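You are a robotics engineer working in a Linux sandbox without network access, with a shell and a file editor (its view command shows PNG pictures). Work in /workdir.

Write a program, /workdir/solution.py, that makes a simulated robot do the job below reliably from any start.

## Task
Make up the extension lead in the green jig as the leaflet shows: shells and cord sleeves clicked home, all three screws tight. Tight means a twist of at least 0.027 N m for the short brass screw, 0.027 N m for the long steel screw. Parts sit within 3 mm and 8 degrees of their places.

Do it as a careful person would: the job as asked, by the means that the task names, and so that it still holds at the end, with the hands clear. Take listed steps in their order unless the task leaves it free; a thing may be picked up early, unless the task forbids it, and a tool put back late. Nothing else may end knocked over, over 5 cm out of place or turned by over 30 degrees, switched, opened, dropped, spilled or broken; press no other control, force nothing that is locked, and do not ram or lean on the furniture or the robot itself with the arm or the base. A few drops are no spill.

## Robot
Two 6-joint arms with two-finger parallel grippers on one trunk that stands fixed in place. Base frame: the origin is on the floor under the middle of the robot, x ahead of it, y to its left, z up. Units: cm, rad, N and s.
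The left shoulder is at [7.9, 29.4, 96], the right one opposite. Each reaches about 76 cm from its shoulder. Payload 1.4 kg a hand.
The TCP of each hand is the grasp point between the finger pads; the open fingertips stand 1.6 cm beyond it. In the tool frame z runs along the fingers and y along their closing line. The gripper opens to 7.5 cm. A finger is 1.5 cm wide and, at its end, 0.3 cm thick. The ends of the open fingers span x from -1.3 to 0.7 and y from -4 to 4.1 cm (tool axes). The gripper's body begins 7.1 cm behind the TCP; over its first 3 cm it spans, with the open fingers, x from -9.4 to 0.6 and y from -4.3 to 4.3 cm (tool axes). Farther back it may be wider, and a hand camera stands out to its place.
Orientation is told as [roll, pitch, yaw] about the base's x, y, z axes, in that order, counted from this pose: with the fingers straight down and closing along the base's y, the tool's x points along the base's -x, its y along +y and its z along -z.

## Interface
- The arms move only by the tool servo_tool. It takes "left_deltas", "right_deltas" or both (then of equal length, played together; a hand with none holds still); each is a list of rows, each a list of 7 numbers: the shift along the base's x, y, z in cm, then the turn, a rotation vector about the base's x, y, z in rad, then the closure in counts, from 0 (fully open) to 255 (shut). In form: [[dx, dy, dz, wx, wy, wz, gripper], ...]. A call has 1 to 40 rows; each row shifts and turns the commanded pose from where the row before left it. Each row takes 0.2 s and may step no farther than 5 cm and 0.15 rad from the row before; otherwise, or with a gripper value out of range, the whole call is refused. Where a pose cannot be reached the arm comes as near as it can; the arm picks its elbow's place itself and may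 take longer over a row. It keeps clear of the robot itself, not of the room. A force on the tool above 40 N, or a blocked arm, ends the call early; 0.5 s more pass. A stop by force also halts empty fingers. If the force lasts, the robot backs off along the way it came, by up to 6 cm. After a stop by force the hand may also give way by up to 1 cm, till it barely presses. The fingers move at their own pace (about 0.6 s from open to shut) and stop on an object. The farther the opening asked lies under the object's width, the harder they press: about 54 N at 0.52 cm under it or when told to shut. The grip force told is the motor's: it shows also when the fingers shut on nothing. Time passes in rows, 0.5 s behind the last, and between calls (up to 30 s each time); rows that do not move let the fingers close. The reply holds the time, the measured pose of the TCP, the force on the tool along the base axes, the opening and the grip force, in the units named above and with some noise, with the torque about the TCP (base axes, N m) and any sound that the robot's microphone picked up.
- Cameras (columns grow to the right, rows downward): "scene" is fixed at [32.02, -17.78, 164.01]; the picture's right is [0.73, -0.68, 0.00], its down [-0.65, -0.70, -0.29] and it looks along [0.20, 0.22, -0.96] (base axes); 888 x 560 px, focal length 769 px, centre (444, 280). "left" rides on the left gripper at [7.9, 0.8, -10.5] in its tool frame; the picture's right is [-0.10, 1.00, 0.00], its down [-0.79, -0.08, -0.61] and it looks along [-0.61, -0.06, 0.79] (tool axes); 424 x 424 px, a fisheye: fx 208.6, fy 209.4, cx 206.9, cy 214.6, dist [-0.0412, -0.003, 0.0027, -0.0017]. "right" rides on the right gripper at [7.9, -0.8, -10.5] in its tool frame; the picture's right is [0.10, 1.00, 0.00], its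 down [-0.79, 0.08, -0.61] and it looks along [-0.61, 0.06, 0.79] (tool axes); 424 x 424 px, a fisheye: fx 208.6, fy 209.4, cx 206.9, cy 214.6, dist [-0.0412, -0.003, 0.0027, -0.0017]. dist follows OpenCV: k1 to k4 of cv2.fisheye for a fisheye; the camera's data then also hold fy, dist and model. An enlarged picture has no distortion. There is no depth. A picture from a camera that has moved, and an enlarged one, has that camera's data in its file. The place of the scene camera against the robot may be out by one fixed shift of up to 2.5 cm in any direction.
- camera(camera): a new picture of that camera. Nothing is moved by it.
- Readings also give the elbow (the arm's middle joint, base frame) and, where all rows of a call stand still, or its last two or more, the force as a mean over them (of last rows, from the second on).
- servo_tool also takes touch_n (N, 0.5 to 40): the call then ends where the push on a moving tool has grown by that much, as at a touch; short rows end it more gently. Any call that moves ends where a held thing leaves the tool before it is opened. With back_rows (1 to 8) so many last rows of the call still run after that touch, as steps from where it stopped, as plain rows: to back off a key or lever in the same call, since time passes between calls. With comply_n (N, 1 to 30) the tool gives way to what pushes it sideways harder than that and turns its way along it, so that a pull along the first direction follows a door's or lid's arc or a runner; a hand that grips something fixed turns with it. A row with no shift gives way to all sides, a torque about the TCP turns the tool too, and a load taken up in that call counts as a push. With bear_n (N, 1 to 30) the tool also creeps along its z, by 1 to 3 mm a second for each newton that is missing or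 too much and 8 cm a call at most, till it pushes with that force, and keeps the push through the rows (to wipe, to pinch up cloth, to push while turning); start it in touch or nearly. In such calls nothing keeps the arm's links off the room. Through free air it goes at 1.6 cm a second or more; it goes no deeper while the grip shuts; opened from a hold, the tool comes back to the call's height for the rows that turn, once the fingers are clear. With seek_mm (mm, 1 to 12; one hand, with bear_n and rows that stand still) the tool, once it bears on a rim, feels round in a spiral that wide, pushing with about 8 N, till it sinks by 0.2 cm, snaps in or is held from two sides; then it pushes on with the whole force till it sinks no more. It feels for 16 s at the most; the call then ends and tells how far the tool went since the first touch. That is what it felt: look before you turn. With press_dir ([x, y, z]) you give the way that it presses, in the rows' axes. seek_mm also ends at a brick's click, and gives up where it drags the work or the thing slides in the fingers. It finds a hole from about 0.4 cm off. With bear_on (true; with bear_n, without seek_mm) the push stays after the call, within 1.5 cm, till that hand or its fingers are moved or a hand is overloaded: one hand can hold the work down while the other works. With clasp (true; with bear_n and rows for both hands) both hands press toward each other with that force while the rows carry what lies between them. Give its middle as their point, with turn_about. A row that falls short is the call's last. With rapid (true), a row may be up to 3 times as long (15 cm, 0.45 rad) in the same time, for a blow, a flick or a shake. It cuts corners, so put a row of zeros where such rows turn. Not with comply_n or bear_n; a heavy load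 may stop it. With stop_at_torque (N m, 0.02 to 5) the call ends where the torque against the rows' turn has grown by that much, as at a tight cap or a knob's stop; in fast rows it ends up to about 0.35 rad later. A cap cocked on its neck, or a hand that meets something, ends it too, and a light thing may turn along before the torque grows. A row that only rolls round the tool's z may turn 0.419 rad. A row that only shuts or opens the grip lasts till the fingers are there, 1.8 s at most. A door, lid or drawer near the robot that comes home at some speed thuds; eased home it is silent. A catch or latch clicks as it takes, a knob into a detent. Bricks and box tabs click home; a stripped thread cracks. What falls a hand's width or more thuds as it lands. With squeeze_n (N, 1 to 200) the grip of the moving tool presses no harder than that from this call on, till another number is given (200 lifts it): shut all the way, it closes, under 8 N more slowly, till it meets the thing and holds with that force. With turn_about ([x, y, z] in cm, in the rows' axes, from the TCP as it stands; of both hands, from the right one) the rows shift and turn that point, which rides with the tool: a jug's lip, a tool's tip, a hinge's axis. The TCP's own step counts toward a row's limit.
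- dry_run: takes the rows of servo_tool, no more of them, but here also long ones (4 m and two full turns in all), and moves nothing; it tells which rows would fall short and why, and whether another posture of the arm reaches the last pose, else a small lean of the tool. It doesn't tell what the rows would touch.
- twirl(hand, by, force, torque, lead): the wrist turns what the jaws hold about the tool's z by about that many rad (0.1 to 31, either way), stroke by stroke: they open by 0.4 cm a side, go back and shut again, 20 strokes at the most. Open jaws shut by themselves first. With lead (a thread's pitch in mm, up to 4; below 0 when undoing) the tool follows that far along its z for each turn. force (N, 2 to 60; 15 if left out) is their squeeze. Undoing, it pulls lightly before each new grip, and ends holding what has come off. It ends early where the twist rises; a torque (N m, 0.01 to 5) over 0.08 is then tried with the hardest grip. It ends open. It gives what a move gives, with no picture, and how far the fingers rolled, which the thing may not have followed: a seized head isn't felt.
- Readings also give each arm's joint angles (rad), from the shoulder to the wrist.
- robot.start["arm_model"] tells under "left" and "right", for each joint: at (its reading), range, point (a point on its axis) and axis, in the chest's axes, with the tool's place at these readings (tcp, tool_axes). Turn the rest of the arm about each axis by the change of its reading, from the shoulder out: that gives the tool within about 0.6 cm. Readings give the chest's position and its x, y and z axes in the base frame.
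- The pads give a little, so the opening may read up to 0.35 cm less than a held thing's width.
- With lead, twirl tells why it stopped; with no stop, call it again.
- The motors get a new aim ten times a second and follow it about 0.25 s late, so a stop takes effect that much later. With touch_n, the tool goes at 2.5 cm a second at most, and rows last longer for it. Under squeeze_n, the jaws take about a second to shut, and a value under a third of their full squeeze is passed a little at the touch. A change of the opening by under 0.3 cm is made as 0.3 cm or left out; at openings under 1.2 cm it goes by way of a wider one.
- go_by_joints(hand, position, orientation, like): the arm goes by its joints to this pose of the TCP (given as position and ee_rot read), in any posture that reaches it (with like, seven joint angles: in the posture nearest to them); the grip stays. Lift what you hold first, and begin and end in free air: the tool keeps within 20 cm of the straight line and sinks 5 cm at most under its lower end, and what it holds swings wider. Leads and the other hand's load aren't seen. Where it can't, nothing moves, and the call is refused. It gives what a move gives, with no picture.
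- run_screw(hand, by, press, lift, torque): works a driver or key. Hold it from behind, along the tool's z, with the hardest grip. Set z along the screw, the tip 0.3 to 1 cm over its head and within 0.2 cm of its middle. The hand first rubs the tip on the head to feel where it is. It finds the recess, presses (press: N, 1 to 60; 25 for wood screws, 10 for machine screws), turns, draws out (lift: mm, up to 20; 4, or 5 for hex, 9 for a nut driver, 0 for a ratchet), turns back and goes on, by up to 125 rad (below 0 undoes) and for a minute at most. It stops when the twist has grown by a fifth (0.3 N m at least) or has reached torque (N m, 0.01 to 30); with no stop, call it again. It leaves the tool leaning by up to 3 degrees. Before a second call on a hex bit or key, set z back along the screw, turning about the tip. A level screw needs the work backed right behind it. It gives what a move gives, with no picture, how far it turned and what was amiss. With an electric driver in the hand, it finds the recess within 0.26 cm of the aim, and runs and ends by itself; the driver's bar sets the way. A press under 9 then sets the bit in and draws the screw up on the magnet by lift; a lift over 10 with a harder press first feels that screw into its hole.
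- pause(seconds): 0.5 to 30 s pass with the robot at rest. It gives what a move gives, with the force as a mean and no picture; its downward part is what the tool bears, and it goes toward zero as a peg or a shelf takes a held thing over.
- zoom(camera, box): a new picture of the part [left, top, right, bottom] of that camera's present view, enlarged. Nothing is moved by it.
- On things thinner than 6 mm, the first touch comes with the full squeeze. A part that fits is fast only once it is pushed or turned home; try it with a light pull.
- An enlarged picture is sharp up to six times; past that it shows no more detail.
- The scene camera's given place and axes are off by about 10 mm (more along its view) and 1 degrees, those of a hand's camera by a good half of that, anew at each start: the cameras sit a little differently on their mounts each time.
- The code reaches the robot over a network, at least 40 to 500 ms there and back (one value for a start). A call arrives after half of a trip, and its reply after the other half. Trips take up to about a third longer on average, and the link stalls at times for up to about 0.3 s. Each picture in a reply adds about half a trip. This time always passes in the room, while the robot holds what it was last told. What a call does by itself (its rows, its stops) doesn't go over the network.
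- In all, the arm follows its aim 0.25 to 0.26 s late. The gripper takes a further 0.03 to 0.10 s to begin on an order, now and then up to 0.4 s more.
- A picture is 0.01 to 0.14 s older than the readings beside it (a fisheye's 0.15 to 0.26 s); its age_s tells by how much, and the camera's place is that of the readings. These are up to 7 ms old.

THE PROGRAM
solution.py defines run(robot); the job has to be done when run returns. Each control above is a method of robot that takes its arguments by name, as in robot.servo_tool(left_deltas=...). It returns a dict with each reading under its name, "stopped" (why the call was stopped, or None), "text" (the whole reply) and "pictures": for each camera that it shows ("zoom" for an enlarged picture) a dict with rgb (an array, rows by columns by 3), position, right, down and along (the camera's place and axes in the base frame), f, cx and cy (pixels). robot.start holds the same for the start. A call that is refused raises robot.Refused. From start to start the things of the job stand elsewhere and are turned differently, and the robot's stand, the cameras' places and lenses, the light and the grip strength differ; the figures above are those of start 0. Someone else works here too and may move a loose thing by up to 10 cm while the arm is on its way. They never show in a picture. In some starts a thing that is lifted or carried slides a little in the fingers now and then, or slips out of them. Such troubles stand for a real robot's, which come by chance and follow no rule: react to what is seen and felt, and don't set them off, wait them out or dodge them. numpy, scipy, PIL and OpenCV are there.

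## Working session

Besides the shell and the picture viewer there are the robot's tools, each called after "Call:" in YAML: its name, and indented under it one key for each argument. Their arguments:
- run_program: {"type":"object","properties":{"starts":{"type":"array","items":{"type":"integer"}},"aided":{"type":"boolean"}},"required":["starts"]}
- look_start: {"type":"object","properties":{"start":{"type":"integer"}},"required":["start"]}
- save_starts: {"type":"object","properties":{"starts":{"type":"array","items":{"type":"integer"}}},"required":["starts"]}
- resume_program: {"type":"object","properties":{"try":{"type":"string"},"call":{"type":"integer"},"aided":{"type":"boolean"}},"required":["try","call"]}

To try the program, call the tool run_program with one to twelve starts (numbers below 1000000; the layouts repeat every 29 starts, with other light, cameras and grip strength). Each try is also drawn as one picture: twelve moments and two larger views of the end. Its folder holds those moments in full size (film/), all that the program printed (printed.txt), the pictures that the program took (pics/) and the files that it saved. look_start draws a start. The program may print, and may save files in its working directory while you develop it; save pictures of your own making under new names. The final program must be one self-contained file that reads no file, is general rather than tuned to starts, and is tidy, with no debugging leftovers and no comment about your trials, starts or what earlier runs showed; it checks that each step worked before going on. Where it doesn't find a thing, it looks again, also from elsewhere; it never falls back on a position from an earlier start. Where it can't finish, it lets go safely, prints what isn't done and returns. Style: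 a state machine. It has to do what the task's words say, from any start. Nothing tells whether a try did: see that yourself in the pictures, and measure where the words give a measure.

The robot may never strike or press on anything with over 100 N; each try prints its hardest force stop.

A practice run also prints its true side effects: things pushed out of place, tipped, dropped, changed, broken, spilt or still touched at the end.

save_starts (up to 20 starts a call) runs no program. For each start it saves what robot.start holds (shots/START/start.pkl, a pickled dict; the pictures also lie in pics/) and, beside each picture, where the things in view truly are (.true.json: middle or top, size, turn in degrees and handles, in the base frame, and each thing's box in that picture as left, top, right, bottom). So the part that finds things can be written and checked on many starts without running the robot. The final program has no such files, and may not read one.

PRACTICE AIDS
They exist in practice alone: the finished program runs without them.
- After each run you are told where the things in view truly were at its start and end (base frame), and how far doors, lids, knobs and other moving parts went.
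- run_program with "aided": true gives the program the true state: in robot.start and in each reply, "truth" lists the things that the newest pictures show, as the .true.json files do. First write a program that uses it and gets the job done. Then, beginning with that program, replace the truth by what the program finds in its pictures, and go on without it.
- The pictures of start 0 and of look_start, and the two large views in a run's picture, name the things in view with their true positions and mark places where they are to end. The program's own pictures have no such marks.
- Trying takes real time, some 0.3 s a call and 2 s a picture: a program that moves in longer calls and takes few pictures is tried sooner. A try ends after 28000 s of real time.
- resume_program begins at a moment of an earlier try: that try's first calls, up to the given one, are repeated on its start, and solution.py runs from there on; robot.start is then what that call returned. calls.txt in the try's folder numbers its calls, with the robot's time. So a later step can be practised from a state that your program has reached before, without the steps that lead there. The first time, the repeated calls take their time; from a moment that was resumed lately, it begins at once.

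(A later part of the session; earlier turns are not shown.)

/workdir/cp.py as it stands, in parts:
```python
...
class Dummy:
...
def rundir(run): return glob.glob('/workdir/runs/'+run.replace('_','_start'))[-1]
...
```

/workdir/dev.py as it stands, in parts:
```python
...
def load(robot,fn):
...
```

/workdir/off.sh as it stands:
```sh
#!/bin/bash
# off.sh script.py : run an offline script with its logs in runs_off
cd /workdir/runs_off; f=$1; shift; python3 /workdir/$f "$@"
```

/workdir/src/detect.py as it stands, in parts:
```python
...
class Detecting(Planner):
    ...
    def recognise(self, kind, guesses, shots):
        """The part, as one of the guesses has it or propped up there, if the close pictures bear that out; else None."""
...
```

```bash
cd /workdir; nproc; free -g | head -2; grep -n "closeups" -B1 -A4 dbg.py | head -40; grep -h "found steel" runs/087_start2[45]/log.txt | head -50
```

```text
2
               total        used        free      shared  buff/cache   available
Mem:               3           0           3           0           0           3
[175 400s] found steel screw 16.872 0.643 [-25.876  -4.081   0.289   1.685  -0.651   1.874]
[187 430s] found steel screw 17.291 0.703 [-34.751   4.284  -0.705   0.728  -1.348   0.804]
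[1450 2913s] found steel screw 3.11 0.0 [ 2.718 -5.148  3.882 -0.047  0.023  0.799]
[1467 2946s] found steel screw 4.979 0.095 [ 2.132 -7.289  1.782  2.191 -0.024  2.238]
[1479 2971s] found steel screw 4.334 0.882 [ 2.622 -8.714  0.145 -2.23   0.041 -2.091]
[1479 2971s] found steel screw -0.881 0.942 [ 3.24  -8.728  1.231  0.018  1.098  0.133]
[1664 3363s] found steel screw -1.205 0.0 [ 4.964  1.594  1.844  2.13  -0.003  2.306]
[1676 3387s] found steel screw 1.598 0.589 [ 1.972 -8.357  1.243  0.253 -0.849  0.655]
[1676 3387s] found steel screw 4.208 0.073 [ 3.604 -7.277  1.408  0.077  1.68   0.056]
[1688 3415s] found steel screw -2.266 0.07 [  6.683 -13.002  -0.808  -2.171   0.028  -2.228]
[1700 3444s] found steel screw 9.936 0.374 [ 1.22  -0.736  2.105  1.055 -1.447  1.4  ]
[1737 3538s] found steel screw -2.726 0.216 [ 0.935 -0.697  2.123  1.278 -1.137  1.087]
[1737 3538s] found steel screw -6.179 0.499 [ 1.603 -0.697  2.621  1.021  0.791 -0.661]
[1753 3572s] found steel screw 3.555 0.116 [ 0.864  1.405  1.582 -1.326 -1.191 -1.132]
[1753 3572s] found steel screw -9.791 0.551 [ 1.793 -0.692  2.832  0.556  1.046 -1.156]
[1765 3601s] found steel screw -3.599 0.481 [-1.236  0.22   1.794  2.123 -0.021  2.296]
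[1765 3601s] found steel screw -3.435 0.534 [-3.182  0.688  1.088 -2.25   0.346  1.854]
[1777 3629s] found steel screw -0.773 0.334 [ 3.025  3.22   0.971 -1.768 -0.511 -1.94 ]
[1777 3629s] found steel screw -4.353 0.71 [ 0.825  2.431  1.324  1.858  0.493 -1.996]
[1795 3662s] found steel screw -0.726 0.658 [11.469  1.292  2.19  -1.612 -0.557 -2.353]
[1795 3662s] found steel screw 6.48 0.853 [11.564  1.459  1.291 -0.283  1.846  0.5  ]
[1817 3720s] found steel screw 5.981 0.82 [11.501  1.424  1.316 -2.199 -0.526 -1.69 ]
[1817 3720s] found steel screw 7.118 0.89 [11.835  1.696  1.231 -0.558  1.746  0.365]
[1845 3794s] found steel screw 6.265 0.791 [11.994  1.721  1.311 -2.127 -0.582 -1.698]
[1845 3794s] found steel screw 3.552 0.901 [10.85   0.859  1.52   1.62   0.332 -1.908]
[1906 3964s] found steel screw -10.024 0.086 [-2.358 -0.711  2.636  1.602 -1.641  0.883]
[1926 4023s] found steel screw -8.069 0.018 [-5.35   1.357  1.84  -0.022 -1.476 -0.012]
[1941 4068s] found steel screw 0.921 0.37 [ 2.691 -1.835  3.155  2.179 -0.429  2.201]
[1941 4068s] found steel screw -7.289 0.461 [ 2.389 -1.03   1.959 -0.776  2.138 -0.097]
[1956 4119s] found steel screw -13.053 0.213 [-1.609  2.661  1.901 -0.558 -1.41  -0.621]
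[1956 4119s] found steel screw -10.922 0.285 [-2.409  1.248  2.286  0.512  1.264 -0.805]
[1984 4203s] found steel screw -7.108 0.467 [ 2.165 -1.742  1.946 -0.102 -1.447 -0.134]
[1984 4203s] found steel screw 0.615 0.715 [ 4.723 -2.473  2.842 -0.053  1.68  -0.481]
[1999 4248s] found steel screw -8.684 0.569 [ 7.111 -3.649  2.821 -0.328 -1.561 -0.18 ]
[1999 4248s] found steel screw -5.586 0.92 [ 7.672 -3.874  2.687 -1.725  0.786  2.241]
[2014 4292s] found steel screw -7.539 0.37 [ 5.472 -2.505  1.877  1.969 -0.339  2.057]
[2014 4292s] found steel screw -4.657 0.648 [ 3.581 -1.995  2.997 -2.045  0.219  2.079]
[2030 4338s] found steel screw -13.023 0.015 [-7.702  1.228  0.308 -1.065 -1.2   -1.161]
[2045 4380s] found steel screw -8.822 0.118 [-1.418 -0.502  1.846 -0.359 -1.466 -0.353]
[2045 4380s] found steel screw 0.0 0.475 [ 1.294 -0.812  0.777 -0.015  1.859  0.011]
[2060 4430s] found steel screw 9.126 0.119 [-5.657  0.954  1.891 -1.961  0.484 -1.851]
[2060 4430s] found steel screw -7.389 0.417 [-6.03   0.53   2.583  0.043  0.77  -0.028]
[2075 4482s] found steel screw -6.048 0.189 [-5.639  2.615  1.134  0.277 -1.198  0.28 ]
[2075 4482s] found steel screw -9.789 0.255 [-5.559  2.749  1.723 -1.913 -0.121  2.41 ]
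[2107 4555s] found steel screw -0.902 0.68 [  1.868 -11.042  -0.682  -1.686  -0.739  -1.785]
[2107 4555s] found steel screw -1.556 0.849 [  1.292 -11.486  -0.542  -0.576   1.503   1.042]
[2122 4600s] found steel screw -1.767 0.416 [ 10.944 -11.106  -0.329  -1.958  -0.281  -2.268]
[2122 4600s] found steel screw -2.345 0.531 [  9.222 -11.441  -0.628   2.492  -0.168  -1.651]
[2137 4647s] found steel screw -4.947 0.611 [10.044 -5.922  0.27  -0.595 -1.395 -0.65 ]
[2137 4647s] found steel screw 2.862 0.844 [10.289 -5.834  1.714 -1.463  0.578  1.813]
```

```bash
cd /workdir; grep -n "cu%04d" -B3 -A3 *.py | head -50; cat > t36.py <<'E'
from cp import *
import sys,time
def test(run,lo,hi,kinds=('steel screw',)):
    for f in sorted(glob.glob(rundir(run)+'/dbg/cu*.pkl')):
        n=int(f[-8:-4])
        if not lo<=n<=hi: continue
        cell,guesses,shots=load(Dummy(),f)
        if guesses[0].kind not in kinds or len(shots)<2: continue
        out=[]
        cell.note=lambda *w: out.append(w) if w[0]=='found' else None
        t=time.time()
        p=cell.recognise(guesses[0].kind,guesses,shots)
        print(run,n,guesses[0].kind,'->',None if p is None else np.round(p.middle,2),[(round(w[2],1),round(float(w[3]),2),np.round(w[4][:3],1).tolist()) for w in out],'%.0fs'%(time.time()-t),flush=True)
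for a in sys.argv[1:]:
    run,r=a.split(':'); lo,hi=map(int,r.split('-')); test(run,lo,hi)
E
./off.sh t36.py 087_25:0-310 087_22:0-210
```

```text
dev.py-46-        if HOOK[0]: HOOK[0](self)
dev.py-47-        if time.time()-T0>LIMIT[0] or a[0] in LIMIT[1:] or a[0]=='NEXT' and self.wanted in LIMIT[1:]: raise Enough
dev.py-48-    elif what=='closeups':
dev.py:49:        N[0]+=1; log('closeups #%d'%N[0]); r,h,self.route,self.how=self.route,self.how,None,None; Pk(open('dbg/cu%04d.pkl'%N[0],'wb')).dump(((self,*a),0)); self.route,self.how=r,h
dev.py-50-    elif what!='travel':
dev.py-51-        log(what,*a)
dev.py-52-        if what=='trouble' and not isinstance(a[0],Stuck):
--
t24.py-5-        m=re.search(r'found black sleeve (\d+\.\d+)',l)
t24.py-6-        if m and n<3:
t24.py-7-            k=next(re.search(r'closeups #(\d+)',x)[1] for x in L[i::-1] if 'closeups' in x); n+=1
t24.py:8:            cell,guesses,shots=load(Dummy(),d+'/dbg/cu%04d.pkl'%int(k))
t24.py-9-            v=np.array(re.search(r'\[([^\]]*)\]$',l)[1].split(),float); p=Part('black sleeve',pose(rot(v[3:]),v[:3]))
t24.py-10-            print(run,l[:6],m[1],[int(np.median(s.image[cv2.erode(silhouette(s,[p]),disc(2))>0])) for s in shots])
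--
t32.py-4-    d=rundir(run)
t32.py-5-    if n==0:
t32.py-6-        n=int([re.search(r'#(\d+)',l)[1] for l in open(d+'/log.txt') if 'closeups' in l and int(l[1:].split()[0])>1290][0])
t32.py:7:    cell,guesses,shots=load(Dummy(),d+'/dbg/cu%04d.pkl'%n)
t32.py-8-    for s in shots[:3]:
t32.py-9-        im=cv2.resize(s.rgb,(260,260),interpolation=cv2.INTER_AREA); cv2.putText(im,'%s %d'%(run,n),(4,14),0,.45,(255,255,0),1); ims.append(im)
t32.py-10-grid(ims,6,'/workdir/pics/a.png')
--
t33.py-2-for p in PITCHES:
t33.py-3-    g=next(pinches([(0,0,-1.45)],(0.145,0.145,0.4),"y","-x",0.26,pitches=[p])); print(round(np.degrees(p)),g.T[:3,3].round(2),g.T[:3,2].round(2),round(g.cost,2), 'top of finger along screw within 0.6 of tip', apply(g.T,np.c_[FINGER_OUTLINE[:,0],np.zeros(5),FINGER_OUTLINE[:,1]])[1:,2].max().round(2))
t33.py-4-for run,n in (('087_25',231),('087_22',200),('087_24',243)):
t33.py:5:    cell,guesses,shots=load(Dummy(),rundir(run)+'/dbg/cu%04d.pkl'%n)
t33.py-6-    s=shots[0]; c=chroma(cv2.GaussianBlur(s.image,(0,0),0.8))-s.cast-WOOD; k=424/260
t33.py-7-    pts={'087_25':dict(steel=(138,165),head=(133,131),jig=(190,60),text=(48,150)),'087_22':dict(steel=(136,130),jig=(190,230),text=(62,130)),'087_24':dict(steel=(141,139),lid=(60,150))}[run]
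t33.py-8-    for nme,(u,v) in pts.items(): print(run,nme,c[int(v*k),int(u*k)].round(2),s.image[int(v*k),int(u*k)].round(0))
087_25 63 steel screw -> [-30.85   2.31   0.17] [(np.float64(8.6), 0.51, [-30.1, 1.8, 0.3]), (np.float64(6.9), 0.45, [-30.1, 1.8, 0.2])] 3s
087_25 69 steel screw -> None [(np.float64(1.0), 0.3, [-1.0, -5.5, 1.2]), (np.float64(-1.6), 0.34, [-1.6, -5.9, 1.3])] 3s
087_25 75 steel screw -> None [(np.float64(-6.3), 0.0, [-5.7, 3.0, 1.9])] 2s
087_25 81 steel screw -> None [(np.float64(-2.4), 0.01, [0.4, -5.7, 1.7])] 1s
087_25 87 steel screw -> None [(np.float64(2.7), 0.16, [-7.4, 4.4, 1.1]), (np.float64(-4.8), 0.27, [-7.4, 6.3, 0.9])] 3s
087_25 231 steel screw -> None [(np.float64(-2.5), 0.59, [-4.4, 1.6, 1.6]), (np.float64(-10.3), 0.41, [-5.5, 3.1, 1.5])] 3s
087_25 238 steel screw -> None [(np.float64(-4.9), 0.0, [-5.8, 3.0, 1.8])] 2s
087_25 245 steel screw -> None [(np.float64(6.6), 0.04, [0.3, -4.3, 1.8])] 1s
087_25 250 steel screw -> None [(np.float64(3.1), 0.02, [1.9, -4.3, 1.8])] 2s
087_25 255 steel screw -> None [(np.float64(1.3), -0.0, [-0.1, -5.9, 1.8])] 2s
087_25 261 steel screw -> None [(np.float64(-5.4), -0.0, [-6.0, 3.0, 1.8])] 2s
087_25 267 steel screw -> None [(np.float64(-5.1), -0.01, [-5.1, 3.1, 1.8])] 2s
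087_25 276 steel screw -> None [(np.float64(-9.0), -0.15, [7.5, -2.4, 0.3])] 1s
087_25 282 steel screw -> None [(np.float64(-7.3), 0.26, [8.5, 3.3, 1.3]), (np.float64(2.2), 0.28, [5.8, 3.1, 2.4])] 3s
087_25 288 steel screw -> None [(np.float64(-0.0), 0.4, [0.1, -5.6, 1.1]), (np.float64(0.3), 0.01, [0.7, -4.4, 1.7])] 3s
087_25 295 steel screw -> None [(np.float64(3.4), -0.25, [0.4, 4.8, 2.4])] 1s
087_25 301 steel screw -> None [(np.float64(-0.7), 0.3, [4.0, 5.2, 1.0]), (np.float64(-0.2), 0.56, [4.2, 5.5, 0.5])] 2s
087_22 57 steel screw -> [-32.74   0.3   -0.43] [(np.float64(-3.9), 0.56, [-33.6, 0.3, -0.5]), (np.float64(14.4), 0.83, [-33.5, 0.3, -0.9])] 3s
087_22 63 steel screw -> [-27.89   2.68   0.22] [(np.float64(9.4), 0.58, [-28.1, 1.8, 0.3]), (np.float64(9.9), 0.68, [-28.1, 1.8, 0.3])] 3s
087_22 159 steel screw -> [-32.87   0.37  -0.72] [(np.float64(10.4), 0.72, [-33.8, 0.3, -0.6])] 1s
087_22 200 steel screw -> [-3.11 -2.14  1.63] [(np.float64(-2.8), 0.56, [-3.5, -2.8, 2.2]), (np.float64(12.0), 0.77, [-3.8, -2.8, 1.7])] 3s
087_22 207 steel screw -> None [(np.float64(-8.0), -0.26, [-2.7, -0.6, 1.7])] 2s
```

```bash
cd /workdir; grep -E "closeups|found steel" runs/087_start24/log.txt | awk '{c=substr($1,2)+0; if ((c>1780&&c<1850)||(c>2540&&c<2580)) print}' | cut -c1-90; grep -E "closeups|found steel" runs/087_start25/log.txt | awk '{c=substr($1,2)+0; if (c>1600&&c<1640) print}' | cut -c1-90
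```

```text
[1795 3662s] closeups #335
[1795 3662s] found steel screw -0.726 0.658 [11.469  1.292  2.19  -1.612 -0.557 -2.353]
[1795 3662s] found steel screw 6.48 0.853 [11.564  1.459  1.291 -0.283  1.846  0.5  ]
[1817 3720s] closeups #344
[1817 3720s] found steel screw 5.981 0.82 [11.501  1.424  1.316 -2.199 -0.526 -1.69 ]
[1817 3720s] found steel screw 7.118 0.89 [11.835  1.696  1.231 -0.558  1.746  0.365]
[1845 3794s] closeups #357
[1845 3794s] found steel screw 6.265 0.791 [11.994  1.721  1.311 -2.127 -0.582 -1.698]
[1845 3794s] found steel screw 3.552 0.901 [10.85   0.859  1.52   1.62   0.332 -1.908]
[2551 5867s] closeups #716
[2551 5867s] found steel screw -6.851 0.246 [ 5.279 -7.221  1.995 -1.027 -0.668 -1.526]
[2551 5867s] found steel screw 0.0 0.774 [ 4.902 -8.785  0.29   1.528  1.448 -1.039]
[2566 5911s] closeups #725
[2566 5911s] found steel screw 12.014 0.966 [ 4.637 -8.558  0.409 -1.283 -1.015 -1.722]
[1611 3521s] closeups #373
[1611 3521s] found steel screw -0.004 0.945 [25.283  7.037  0.268 -1.252 -1.084 -1.356]
[1611 3521s] found steel screw 0.684 0.912 [25.318  7.309  0.396 -1.012  1.092  1.146]
[1623 3546s] closeups #379
[1623 3546s] found steel screw 5.878 0.963 [21.994  3.266  0.243  0.352 -1.511  0.333]
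[1623 3546s] found steel screw -0.572 0.907 [23.054  3.799  0.307 -0.438  1.544  0.344]
```

```bash
cd /workdir; ./off.sh t36.py 087_24:335-357 087_24:725-725 087_25:373-379 087_23:0-170 087_27:0-170 087_28:0-170 087_73:0-170 087_77:0-170 087_21:0-170 087_26:0-170 087_20:0-170 087_75:0-170 087_24:0-170 | sed 's/np.float64//g'
```

```text
087_24 335 steel screw -> None [((-0.7), 0.14, [11.5, 1.3, 2.2]), ((1.4), 0.08, [11.7, 1.6, 1.5])] 3s
087_24 344 steel screw -> None [((6.0), -0.02, [11.5, 1.4, 1.3])] 1s
087_24 357 steel screw -> None [((6.3), -0.07, [12.0, 1.7, 1.3])] 1s
087_24 725 steel screw -> None [((12.0), -0.03, [4.6, -8.6, 0.4])] 2s
087_25 373 steel screw -> None [((-0.0), 0.7, [25.3, 7.0, 0.3]), ((0.7), 0.82, [25.3, 7.3, 0.4])] 3s
087_25 379 steel screw -> None [((5.9), -0.03, [22.0, 3.3, 0.2])] 1s
087_23 55 steel screw -> [-29.06   2.62   0.2 ] [((19.7), 0.63, [-28.2, 2.6, 0.3])] 1s
087_23 61 steel screw -> [-26.53  -4.34   0.22] [((8.5), 0.62, [-26.8, -5.2, 0.3]), ((10.2), 0.6, [-26.9, -5.2, 0.3])] 3s
087_27 56 steel screw -> [-20.35  -6.71   0.2 ] [((17.7), 0.57, [-20.1, -5.9, 0.3])] 2s
087_27 61 steel screw -> None [((7.1), -0.09, [-7.7, -12.1, -0.8])] 2s
087_27 68 steel screw -> [-33.23  -4.2   -0.84] [((12.5), 0.8, [-33.8, -3.5, -0.8])] 2s
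087_28 56 steel screw -> [-33.43  -6.32  -0.76] [((13.8), 0.83, [-32.5, -6.3, -0.7])] 1s
087_28 62 steel screw -> [-27.25  -6.82   0.23] [((17.6), 0.59, [-27.8, -7.5, 0.3])] 1s
087_73 55 steel screw -> [-23.3    0.18   0.18] [((15.6), 0.54, [-23.6, 1.0, 0.3])] 1s
087_73 60 steel screw -> [-19.54   1.27   0.17] [((10.6), 0.66, [-20.0, 2.0, 0.2])] 1s
087_77 54 steel screw -> [-37.81  -8.12  -0.82] [((18.4), 0.78, [-37.1, -7.5, -0.7])] 1s
087_77 59 steel screw -> [-51.46   3.46  -0.83] [((8.6), 0.6, [-52.3, 3.2, -0.7]), ((7.8), 0.59, [-52.3, 3.2, -0.8])] 3s
087_21 57 steel screw -> [-33.7    0.91  -0.81] [((10.1), 0.68, [-32.9, 1.4, -0.7])] 1s
087_21 62 steel screw -> None [((4.4), 0.01, [-5.2, -12.2, -0.8])] 1s
087_21 67 steel screw -> None [((0.4), 0.08, [0.4, -6.0, 1.0])] 1s
087_21 73 steel screw -> None [((-7.5), 0.18, [0.7, -5.5, 1.5]), ((0.4), 0.41, [0.1, -6.1, 0.3])] 3s
087_21 79 steel screw -> [-26.61  -4.15   0.22] [((13.8), 0.68, [-26.1, -3.4, 0.3])] 1s
087_26 54 steel screw -> [-43.19   0.48  -0.81] [((16.2), 0.59, [-43.8, -0.2, -0.7])] 1s
087_26 59 steel screw -> [-39.82   2.5   -0.79] [((17.8), 0.72, [-39.5, 3.3, -0.7])] 1s
087_20 56 steel screw -> None [((1.3), 0.0, [-0.9, -5.5, 1.3])] 1s
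087_20 62 steel screw -> None [((5.2), -0.1, [-5.4, -12.2, -0.8])] 1s
087_20 68 steel screw -> [-25.98  -6.45   0.17] [((12.6), 0.57, [-25.1, -6.4, 0.2])] 1s
087_20 73 steel screw -> [-21.68  -6.43   0.21] [((16.4), 0.38, [-20.9, -5.9, 0.3])] 1s
087_75 55 steel screw -> [-26.52  -3.92   0.19] [((18.9), 0.7, [-25.8, -4.5, 0.3])] 1s
087_75 60 steel screw -> None [((0.0), -0.09, [-1.2, -5.4, 1.3])] 1s
087_75 66 steel screw -> None [((-8.0), -0.05, [-5.8, 2.8, 1.8])] 1s
087_75 72 steel screw -> [-26.19  -9.84   0.14] [((13.9), 0.58, [-26.5, -10.7, 0.2])] 1s
087_24 56 steel screw -> [-26.54  -3.48   0.19] [((16.9), 0.64, [-25.9, -4.1, 0.3])] 1s
087_24 61 steel screw -> [-34.26   5.04  -0.79] [((17.3), 0.67, [-34.8, 4.3, -0.7])] 1s
```

```bash
cd /workdir; grep -E "clues steel|found steel|NEXT|lack" runs/087_start25/log.txt | head -24 | cut -c1-170; cat t6.py; cat build.py; cat full.sh; cat src/job.py
```

```text
[11 15s] == NEXT cream lower shell real 24 cpu 5
[22 34s] == NEXT cream lower shell real 45 cpu 8
[31 68s] == NEXT cream lower shell real 80 cpu 13
[54 139s] == NEXT cream lower shell real 149 cpu 24
[97 215s] == NEXT cream lower shell real 278 cpu 43
[121 282s] == NEXT cream lower shell real 435 cpu 69
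[157 395s] == NEXT cream lower shell real 722 cpu 122
[169 442s] == NEXT cream lower shell real 773 cpu 129
[169 442s] clues steel screw [(43, -30, 2), (40, -30, 2), (29, 0, -5), (26, -4, 3), (24, 0, -6), (21, 0, -5)]
[181 477s] found steel screw 8.627 0.679 [-30.101   1.822   0.254   1.792  -0.534   1.972]
[181 477s] found steel screw 6.892 0.633 [-30.098   1.82    0.19    0.263   1.477  -0.652]
[193 513s] found steel screw 0.951 0.681 [-0.953 -5.526  1.185 -0.23  -1.257 -0.315]
[193 513s] found steel screw -0.121 0.571 [-1.181 -5.441  1.417 -1.122  0.343  2.494]
[205 546s] found steel screw -6.29 0.487 [-5.697  3.026  1.864  0.007 -1.445  0.   ]
[205 546s] found steel screw -2.187 0.397 [-5.826  3.241  1.607  1.612  0.061 -2.359]
[217 576s] found steel screw -2.424 0.512 [ 0.366 -5.683  1.714 -2.221  0.009 -2.218]
[217 576s] found steel screw -1.275 0.899 [-1.672 -5.926  1.447 -2.142 -0.18   2.014]
[229 608s] found steel screw 2.747 0.168 [-7.367  4.44   1.051  1.254 -1.359  1.27 ]
[229 608s] found steel screw -4.757 0.305 [-7.38   6.299  0.853 -1.579  1.639  0.847]
[229 608s] == NEXT cream lower shell real 1044 cpu 179
[295 756s] == NEXT white lower shell real 1213 cpu 204
[364 890s] == NEXT prong real 1361 cpu 222
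[414 1015s] == NEXT prong real 1583 cpu 255
[571 1387s] == NEXT rail real 2184 cpu 347
# kinematic dry run of the job from a checkpoint: t6.py run cp [python]
from mock import *
run=sys.argv[1]; old=mock(run,sys.argv[2]); cell=Job.__new__(Job); cell.__dict__.update(old.__dict__); old.robot.r.cell=cell
for a in cell.arms.values(): a.__dict__.setdefault('clicks',0)
for p in cell.parts: p.__dict__.setdefault('turns',0.); p.snaps=2
for k,v in dict(dragged=np.zeros(3),unregistered=[],unlearnt=[],unsurveyed=[],overview=[],false_leads=[],heard=0,jammed=False,berth=BERTH,grip=None,failed=None,jig_home=None,stowed=True,trouble=None,todo=list(LEAFLET),seated=[],tight=[],part=None,route=None,how=None,troubles=0,state=State.NEXT).items(): cell.__dict__.setdefault(k,v)
cell.todo=LEAFLET[len(cell.seated):]; cell.berth=BERTH
_give=Arm.give
def give(s,f,p):
    s.clicks+=int(abs(f[2])==15); return _give(s,f,p)
Arm.give=give
for a in cell.arms.values(): a.__dict__.setdefault('cast',np.zeros(2))
Driving.stands_firm=lambda s:True
_roll=Arm.roll
Arm.roll=lambda s,a,*b,**k:(_roll(s,a,*b,**k),a<0 and cell.slack_screws[0].turns>5.5)[1]
Detecting.revisit=Detecting.seek=lambda s,*p:None
LIMIT[:]=[600,"FIND"]
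exec(sys.argv[3] if len(sys.argv)>3 else '')
go(cell)
print(os.popen("grep -E '%s' log.txt | grep -vE '== (CHECK|NEXT|ROUTE|SEAT|PICK)' | sed -E 's/ +/ /g' | cut -c1-130"%os.environ.get('P','==|route|step|trouble|shove|detour')).read())
"""src/*.py -> final.py (one file, no dev hooks)"""
import re,ast,sys
ORDER='kin fit parts hand arm grips cell search handling passing plan detect driving job'.split()
imports,body=set(),[]
for name in ORDER:
    lines=open('/workdir/src/%s.py'%name).read().split('\n'); keep=[]
    for l in lines:
        if re.match(r'(from|import) ',l):
            if not any(l=='from %s import *'%m for m in ORDER): imports.add(l)
        elif re.match(r'\s*self\.(cell\.)?note\(',l): continue
        else: keep.append(l)
    body.append('\n'.join(keep).strip('\n'))
text='\n\n\n'.join(body)+'\n'
text=re.sub(r'    def note\(self, \*what\):\n.*\n\n','',text)
std=sorted(i for i in imports if not re.search('numpy|cv2|scipy',i)); ext=sorted((i for i in imports if i not in std),key=lambda i:(i.startswith('from'),i))
head=open('/workdir/src/HEAD.txt').read()
text=head+'\n'.join(std)+'\n\n'+'\n'.join(ext)+'\n\n'+text
assert 'note(' not in text
ast.parse(text)
open(sys.argv[1] if len(sys.argv)>1 else '/workdir/final.py','w').write(text); print(len(text.split('\n')),'lines')
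#!/bin/bash
# full.sh [extra python] : solution.py for whole runs with dev hooks
cat > /workdir/solution.py <<X
import sys; sys.path.insert(0,'/workdir')
from exp import *
def run(robot):
    DUMP[0]=False
    $1
    go(Job(Proxy(robot)))
X
from driving import *

# ---------------------------------------------------------------- the job, as a state machine

Step = namedtuple("Step", "kind onto seats mouth drops spots push", defaults=[(), 0])
POLES = (POLE_Y, -POLE_Y)
BLOCK, PLUG, BLOCK_LID, PLUG_LID = "cream lower shell", "white lower shell", "cream upper shell", "white upper shell"
Spot = namedtuple("Spot", "place turns pitches opening", defaults=[range(0, 360, 30), WIDE[:5], 0.0])

# A sleeve's neck lies in a notch that is too narrow for both fingers: one finger presses it, or the corner of both from inside.
NECK_SPOTS = [*[Spot((x, 0, 0.14), (0, 180), WIDE[:3], 3.2) for x in (-0.75, -0.6)], Spot((-1.15, 0, 0.12), (0, 180), WIDE[3:5])]

# A part begins to enter at the mouth's height above its seat, is pushed so hard while it is still held,
# is let go within the drops above the seat, and is pressed at the spots till it clicks.
LEAFLET = [
    Step(BLOCK, "jig", [(0, BLOCK_Y, JIG_TOP)], 1.4, (0.1, 0.7), [Spot((x, 0, z)) for x, z in ((-0.3, 0.2), (0.9, 0.89), (-0.6, 0.2))]),
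    Step(PLUG, "jig", [(PLUG_X, PLUG_Y, JIG_TOP)], 1.2, (0.1, 0.6), [Spot((x, 0, z)) for x, z in ((PLUG_SCREW, 0.68), (0.5, 0.15))]),
    *[Step("prong", PLUG, [(-2.25, y, 0.55) for y in POLES], 0.5, (0, 0.2))] * 2,
    *[Step("rail", BLOCK, [(RAIL_X, y, 0.75) for y in POLES], 0.7, (0, 0.3))] * 2,
    Step("black sleeve", BLOCK, [(5.02, 0, 0.86)], 0.5, (0.1, 0.3), NECK_SPOTS, 21),
    Step("white sleeve", PLUG, [(2.07, 0, 0.66)], 0.5, (0.1, 0.3), NECK_SPOTS),
    Step(BLOCK_LID, BLOCK, [(0, 0, BLOCK_SEAM)], 0.6, (0, 0.4), [Spot((x, 0, 1.13)) for x in (-0.3, 0.3, 1.9, -1.9)]),
    Step(PLUG_LID, PLUG, [(0, 0, PLUG_SEAM)], 0.5, (0, 0.3), [Spot((x, 0, 0.66)) for x in (0.15, -0.2, 0.8, -1.1)]),
    *[Step("steel screw", BLOCK_LID, [(x, 0, 1.37) for x in BLOCK_SCREWS], 1.56, (0.44, 0.64))] * 2,
    Step("brass screw", PLUG_LID, [(PLUG_SCREW, 0, 0.9)], 1.2, (0.3, 0.6)),
]
SCATTERED = ((BLOCK_LID, 1), ("rail", 2), ("prong", 2), ("brass screw", 1), ("steel screw", 2))
LESSONS = (("right", [(0, 0, 0), (12, 0, 0), (-12, -3, 0), (0, 0, 0)]), ("left", [(-14, -3, 0), (-26, -3, 0), (-4, -3, 0), (-20, -4, 0)]))
SCATTER, TROUBLES_PER_STEP = np.array([-24.0, -2.0, 0.0]), 10

State = Enum("State", "REGISTER LEARN SURVEY NEXT FIND FREE PICK ROUTE PASS LAY SEAT CHECK PRESS DRAG FETCH TIGHTEN STOW RESTORE RECOVER FINISH END")


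class Job(Driving):
    def __init__(self, robot):
        super().__init__(robot)
        self.todo, self.seated, self.tight = list(LEAFLET), [], []
        self.part = self.grip = self.route = self.how = self.seat = self.trouble = self.failed = None
        self.unregistered, self.unlearnt, self.unsurveyed, self.overview = list(SIDES), list(LESSONS), list(SCATTERED), []
        self.troubles, self.heard, self.jammed, self.stowed, self.state = 0, 0, False, True, State.REGISTER

    def run(self):
        while self.state is not State.END:
            self.note("state", self.state.name)
            try:
                self.state = getattr(self, "on_" + self.state.name.lower())()
            except Exception as trouble:
                self.note("trouble", trouble)
                self.trouble, self.failed, self.troubles = trouble, self.state, self.troubles + 1
                given_up = State.END if self.failed is State.FINISH else State.FINISH
                self.state = given_up if self.troubles > TROUBLES_PER_STEP or self.failed is State.FINISH else State.RECOVER

    @property
    def holder(self):
        return next((arm for arm in self.arms.values() if arm.held is not None), None)

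    @property
    def wanted(self):
        return self.todo[0].kind if self.todo else "screwdriver"

    @property
    def slack_screws(self):
        return [part for part in self.seated if part.kind.endswith("screw") and part not in self.tight]

    def loose(self, kind):
        return [part for part in self.parts if part.kind == kind and part not in self.seated]

    def goal(self):
        step = self.todo[0]
        onto = next(body for body in [self.jig] + self.seated if body.kind == step.onto)
        taken = [part.T[:3, 3] for part in self.seated if part.parent is onto]
        free = [seat for seat in step.seats if all(np.linalg.norm(place - seat) > 0.7 for place in taken)]
        return Goal(onto, [shift(*seat) @ S for seat in free for S in likenesses(step.kind)], step.drops, step.push > 0)

    def onward(self):
        """The state that takes up the work from where it stands."""
        for pending, state in ((self.unregistered, State.REGISTER), (self.unlearnt, State.LEARN), (self.unsurveyed, State.SURVEY)):
            if pending:
                return state
        if self.part is None and (self.todo or self.slack_screws) and self.drag_needed() is not None:
            return State.DRAG
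        if self.todo:
            return State.PICK if self.holder is None else State.ROUTE
        if self.slack_screws:
            return State.FETCH
        if not self.stowed:
            return State.FETCH if self.holder is None else State.STOW
        return State.RESTORE if np.linalg.norm(self.dragged) > 1.5 else State.FINISH

    def sits(self, part, seat):
        """Whether a part of the present step lies in a seat, or as far in it as it goes before it is pressed."""
        step, P = self.todo[0], self.goal().onto.world @ seat
        off = twist(inv(P) @ part.world)
        if part.kind.endswith("screw"):
            return np.linalg.norm(apply(inv(P) @ part.world, (0, 0, -0.5))[:2]) < 0.2 and off[2] < 0.2 and part.world[2, 2] > 0.985
        if part.corded:
            return np.hypot(*off[:2]) < 0.2 and off[2] < 0.45 and np.linalg.norm(off[3:]) < 0.3 and abs(off[5]) < (0.1 if step.push else 0.15)
        if step.spots:
            return np.hypot(*off[:2]) < 0.25 and off[2] < 0.55 and np.linalg.norm(off[3:]) < 0.15
        return np.hypot(*off[:2]) < 0.2 and part.proud(P) < 0.23 and np.linalg.norm(off[3:]) < 0.2

    def step_done(self):
        if self.part.kind.endswith("screw"):
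            self.part.T = self.seat
        self.seated.append(self.part)
        self.todo.pop(0)
        return State.NEXT

    # ---- states

    def on_register(self):
        arm = self.arms[self.unregistered[0]]
        self.other(arm).follow([PARKED])
        self.register(arm)
        self.unregistered.pop(0)
        if not self.unregistered:
            self.parts = [Part(kind, T).doubt((0.05, 0.05, 0.03, 0.01, 0.01, 0.01)) for kind, T in HOMES.items()]
        return State.NEXT

    def on_learn(self):
        side, points = self.unlearnt[0]
        if not self.learn_arm(self.arms[side], points):
            self.unregistered.append(side)
            raise Stuck("the %s camera does not know the board again" % side)
        if len(self.unlearnt) == 1:
            for arm in self.arms.values():
                self.calibrate_fingers(arm)
        self.unlearnt.pop(0)
        return State.NEXT

    def on_survey(self):
        kind, count = self.unsurveyed[0]
        self.overview = self.overview or self.scan([tile for tile in TILES if -45 < tile[0] < 0 and tile[1] < 7])
        self.locate(kind, self.overview, count - len(self.loose(kind)))
        self.unsurveyed.pop(0)
        return State.NEXT

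    def on_next(self):
        self.part, self.troubles, self.heard, self.berth = self.holder and self.holder.held, 0, self.clicks, BERTH
        return self.onward()

    def on_find(self):
        """Look for a part of the present step: on its rest, then in widening rings round where it was last seen."""
        if self.wanted in HOMES and self.examine([Part(self.wanted, HOMES[self.wanted]).doubt((0.2, 0.2, 0.1, 0.03, 0.03, 0.1))]):
            return self.onward()
        distances = np.linalg.norm((TILES - self.last_seen.get(self.wanted, SCATTER))[:, :2], axis=1)
        for near, far in ((-1, 7), (7, 15), (15, 28), (28, np.inf)):
            if self.locate(self.wanted, self.scan([tile for tile, d in zip(TILES, distances) if near < d <= far])):
                return self.onward()
        raise Stuck("no %s is to be seen" % self.wanted)

    def on_pick(self):
        goal, parts = self.goal(), self.loose(self.todo[0].kind)
        for part, seat in product(parts, goal.seats):
            if self.sits(part, seat) and not self.jammed:
                self.part, self.seat = part, seat
                part.attach(goal.onto)
                return State.CHECK
        if not parts:
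            return State.FIND
        for part in parts:
            part.face_up()
        routes = [Route(self, part, goal) for part in [part for part in parts if gap([(part.world, part.solid)], [goal.onto], 1.0) < 1.0] or parts]
        _, hold, self.route = min(((*route.first_hold(), route) for route in routes), key=lambda option: option[0])
        self.part = self.route.part
        if hold is None:
            return State.FREE
        self.grip = hold.grip
        self.pick(self.part, hold)
        return State.ROUTE

    def on_free(self):
        """Carry or push a part that cannot be taken on from where it lies to a better place."""
        self.troubles, self.route, self.grip = self.troubles + 1, None, None
        if self.troubles > TROUBLES_PER_STEP:
            raise Stuck("the fingers cannot get at the %s" % self.part.kind)
        hold = self.any_hold(self.part, self.troubles)
        if hold is not None:
            self.pick(self.part, hold)
            self.set_down(hold.arm)
            self.revisit(self.part)
            return State.PICK
        shove = self.best_shove(self.part, [part for part in self.parts if part not in self.seated and part.kind in GRIPS])
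        if shove is None:
            raise Stuck("the fingers cannot get at the %s" % self.part.kind)
        self.shove(*shove)
        self.seek(shove.body)
        return State.PICK

    def on_route(self):
        arm = self.holder
        if self.part.kind.endswith(("screw", "prong")):
            self.inspect(arm)
        self.route = self.route or Route(self, self.part, self.goal())
        name, self.how = self.route.next_step(arm)
        return State[name]

    def on_pass(self):
        self.grip = self.how.grip
        self.hand_over(self.holder, self.how)
        return State.ROUTE

    def on_lay(self):
        hold, place = self.how
        self.put(hold, self.board, place, 0.6)
        return State.PICK

    def on_seat(self):
        hold, self.seat = self.how
        self.put(hold, self.route.goal.onto, self.seat, self.todo[0].mouth, self.todo[0].push)
        self.route, self.how, self.jammed = None, None, False
        return State.CHECK

    def on_check(self):
        self.note("check", self.part.kind, twist(inv(self.seat) @ self.part.T), self.part.proud(self.goal().onto.world @ self.seat))
        if not self.sits(self.part, self.seat):
            raise Stuck("the %s does not sit in its place" % self.part.kind)
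        return State.PRESS if self.todo[0].spots else self.step_done()

    def on_press(self):
        for spot in self.todo[0].spots:
            if self.clicks > self.heard or self.press(self.part, self.seat, spot):
                return self.step_done()
            self.note("pressed", spot.place, twist(inv(self.seat) @ self.part.T))
        self.jammed = True
        raise Stuck("the %s does not click" % self.part.kind)

    def on_drag(self):
        self.drag_jig(self.drag_needed())
        return self.onward()

    def on_fetch(self):
        if self.holder is None:
            self.part = next(iter(self.loose("screwdriver")), None)
            if self.part is None:
                return State.FIND
            self.stowed = False
            self.fetch_driver(self.part)
        if not self.slack_screws:
            return State.STOW
        if self.holder.side == "left":
            self.pass_driver(self.holder)
        return State.TIGHTEN

    def on_tighten(self):
        screw = self.slack_screws[0]
        self.tighten(screw)
        self.tight.append(screw)
        return State.NEXT

    def on_stow(self):
        if self.holder.side == "right":
            self.pass_driver(self.holder, (0.2, 0, -0.2))
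        self.stow_driver()
        if np.linalg.norm(self.part.middle - apply(HOMES["screwdriver"], self.part.solid.middle)) > 1.5:
            raise Stuck("the screwdriver does not stand in its holder")
        self.stowed = True
        return State.NEXT

    def on_restore(self):
        self.drag_jig(-self.dragged)
        return self.onward()

    def on_recover(self):
        """Get the hands clear, see what has become of the part in work, and go on from there."""
        arm, self.route = self.holder, None
        dropped = arm is not None and arm.emptied
        if dropped:
            self.part.attach(None)
            arm.held = None
        if self.unregistered:
            return State.REGISTER
        for each in self.arms.values():
            self.withdraw(each)
        if isinstance(self.trouble, Crowded):
            self.berth = min(self.berth + 1, BERTH + 2)
        elif self.todo and self.grip is not None:
            shun(self.wanted, self.grip)
        if self.holder is not None and self.todo and (self.failed in (State.ROUTE, State.FREE, State.RECOVER) or self.troubles % 3 == 0):
            self.set_down(self.holder)
        if isinstance(self.trouble, Askew):
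            self.pass_driver(self.holder)
        elif self.holder is not None:
            self.park(self.other(self.holder))
            self.inspect(self.holder)
            if self.todo:
                self.holder.meant_grip = self.holder.present_grip()
        elif self.part in self.parts and dropped:
            self.seek(self.part)
        elif self.part in self.parts:
            at_seat = self.failed in (State.SEAT, State.CHECK, State.PRESS)
            self.revisit(self.part, *[self.goal().onto.world @ self.seat] if at_seat else [])
        return self.onward()

    def on_finish(self):
        """Let go of what is held, take the hands away, and tell what is not done."""
        for arm in self.arms.values():
            with suppress(Exception):
                if arm.held is not None and not arm.emptied:
                    self.stow_driver() if arm.side == "left" and not self.todo else self.set_down(arm)
        for arm in self.arms.values():
            arm.held = None
            with suppress(Exception):
                self.withdraw(arm)
                self.park(arm)
        undone = ["%s not fitted" % step.kind for step in self.todo] + ["%s not tight" % screw.kind for screw in self.slack_screws]
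        undone += ["screwdriver not put back"] * (not self.stowed) + ["jig not put back"] * int(np.linalg.norm(self.dragged) > 1.5)
        print("Not done (%s): %s." % (self.trouble, ", ".join(undone)) if undone else "The extension lead is made up.")
        return State.END


def run(robot):
    Job(robot).run()
```

```bash
cd /workdir; (cd runs_off; timeout 200 python3 ../t6.py 080_start62 212 'LIMIT[:]=[130,"FIND"]' 2>&1 | tail -25); python3 build.py && python3 -c "import final"; python3 -m pyflakes final.py 2>&1 | head
```

```text
[212 0s] route cream lower shell 0.711
[213 1s] detour right 0.0 3 [1.5 6.5] [ 0.52 21.697]
[228 23s] step SEAT 0.002 True
[228 23s] detour right 0.003 3 [0.966 8.364] [ 1.2 23.559]
[246 48s] == PRESS cream lower shell real 15 cpu 17
[261 77s] route white lower shell 0.099
[262 79s] detour right 0.255 3 [ 1.5 29.626] [ 1.18 25.683]
[277 104s] step SEAT 0.009 True
[277 104s] detour right 0.164 3 [1.163 8.494] [ 1.2 16.122]
[294 128s] == PRESS white lower shell real 42 cpu 44
[308 151s] route prong 4.771
[308 151s] route prong 0.138
[329 196s] step SEAT 0.012 True
[347 224s] route prong 4.793
[360 244s] trouble the fingers missed the prong
[360 244s] == RECOVER prong real 70 cpu 72
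[360 244s] route prong 4.934
[378 275s] trouble the fingers missed the prong
[378 275s] == RECOVER prong real 81 cpu 83
[379 278s] route prong 4.922
[400 315s] step LAY 4.378 True
[400 315s] == LAY prong real 94 cpu 96
[401 320s] detour left 0.246 3 [ 1.5 28.97] [ 0.468 27.426]
[417 343s] route prong 2.517

3156 lines
python3.13: No module named pyflakes
```

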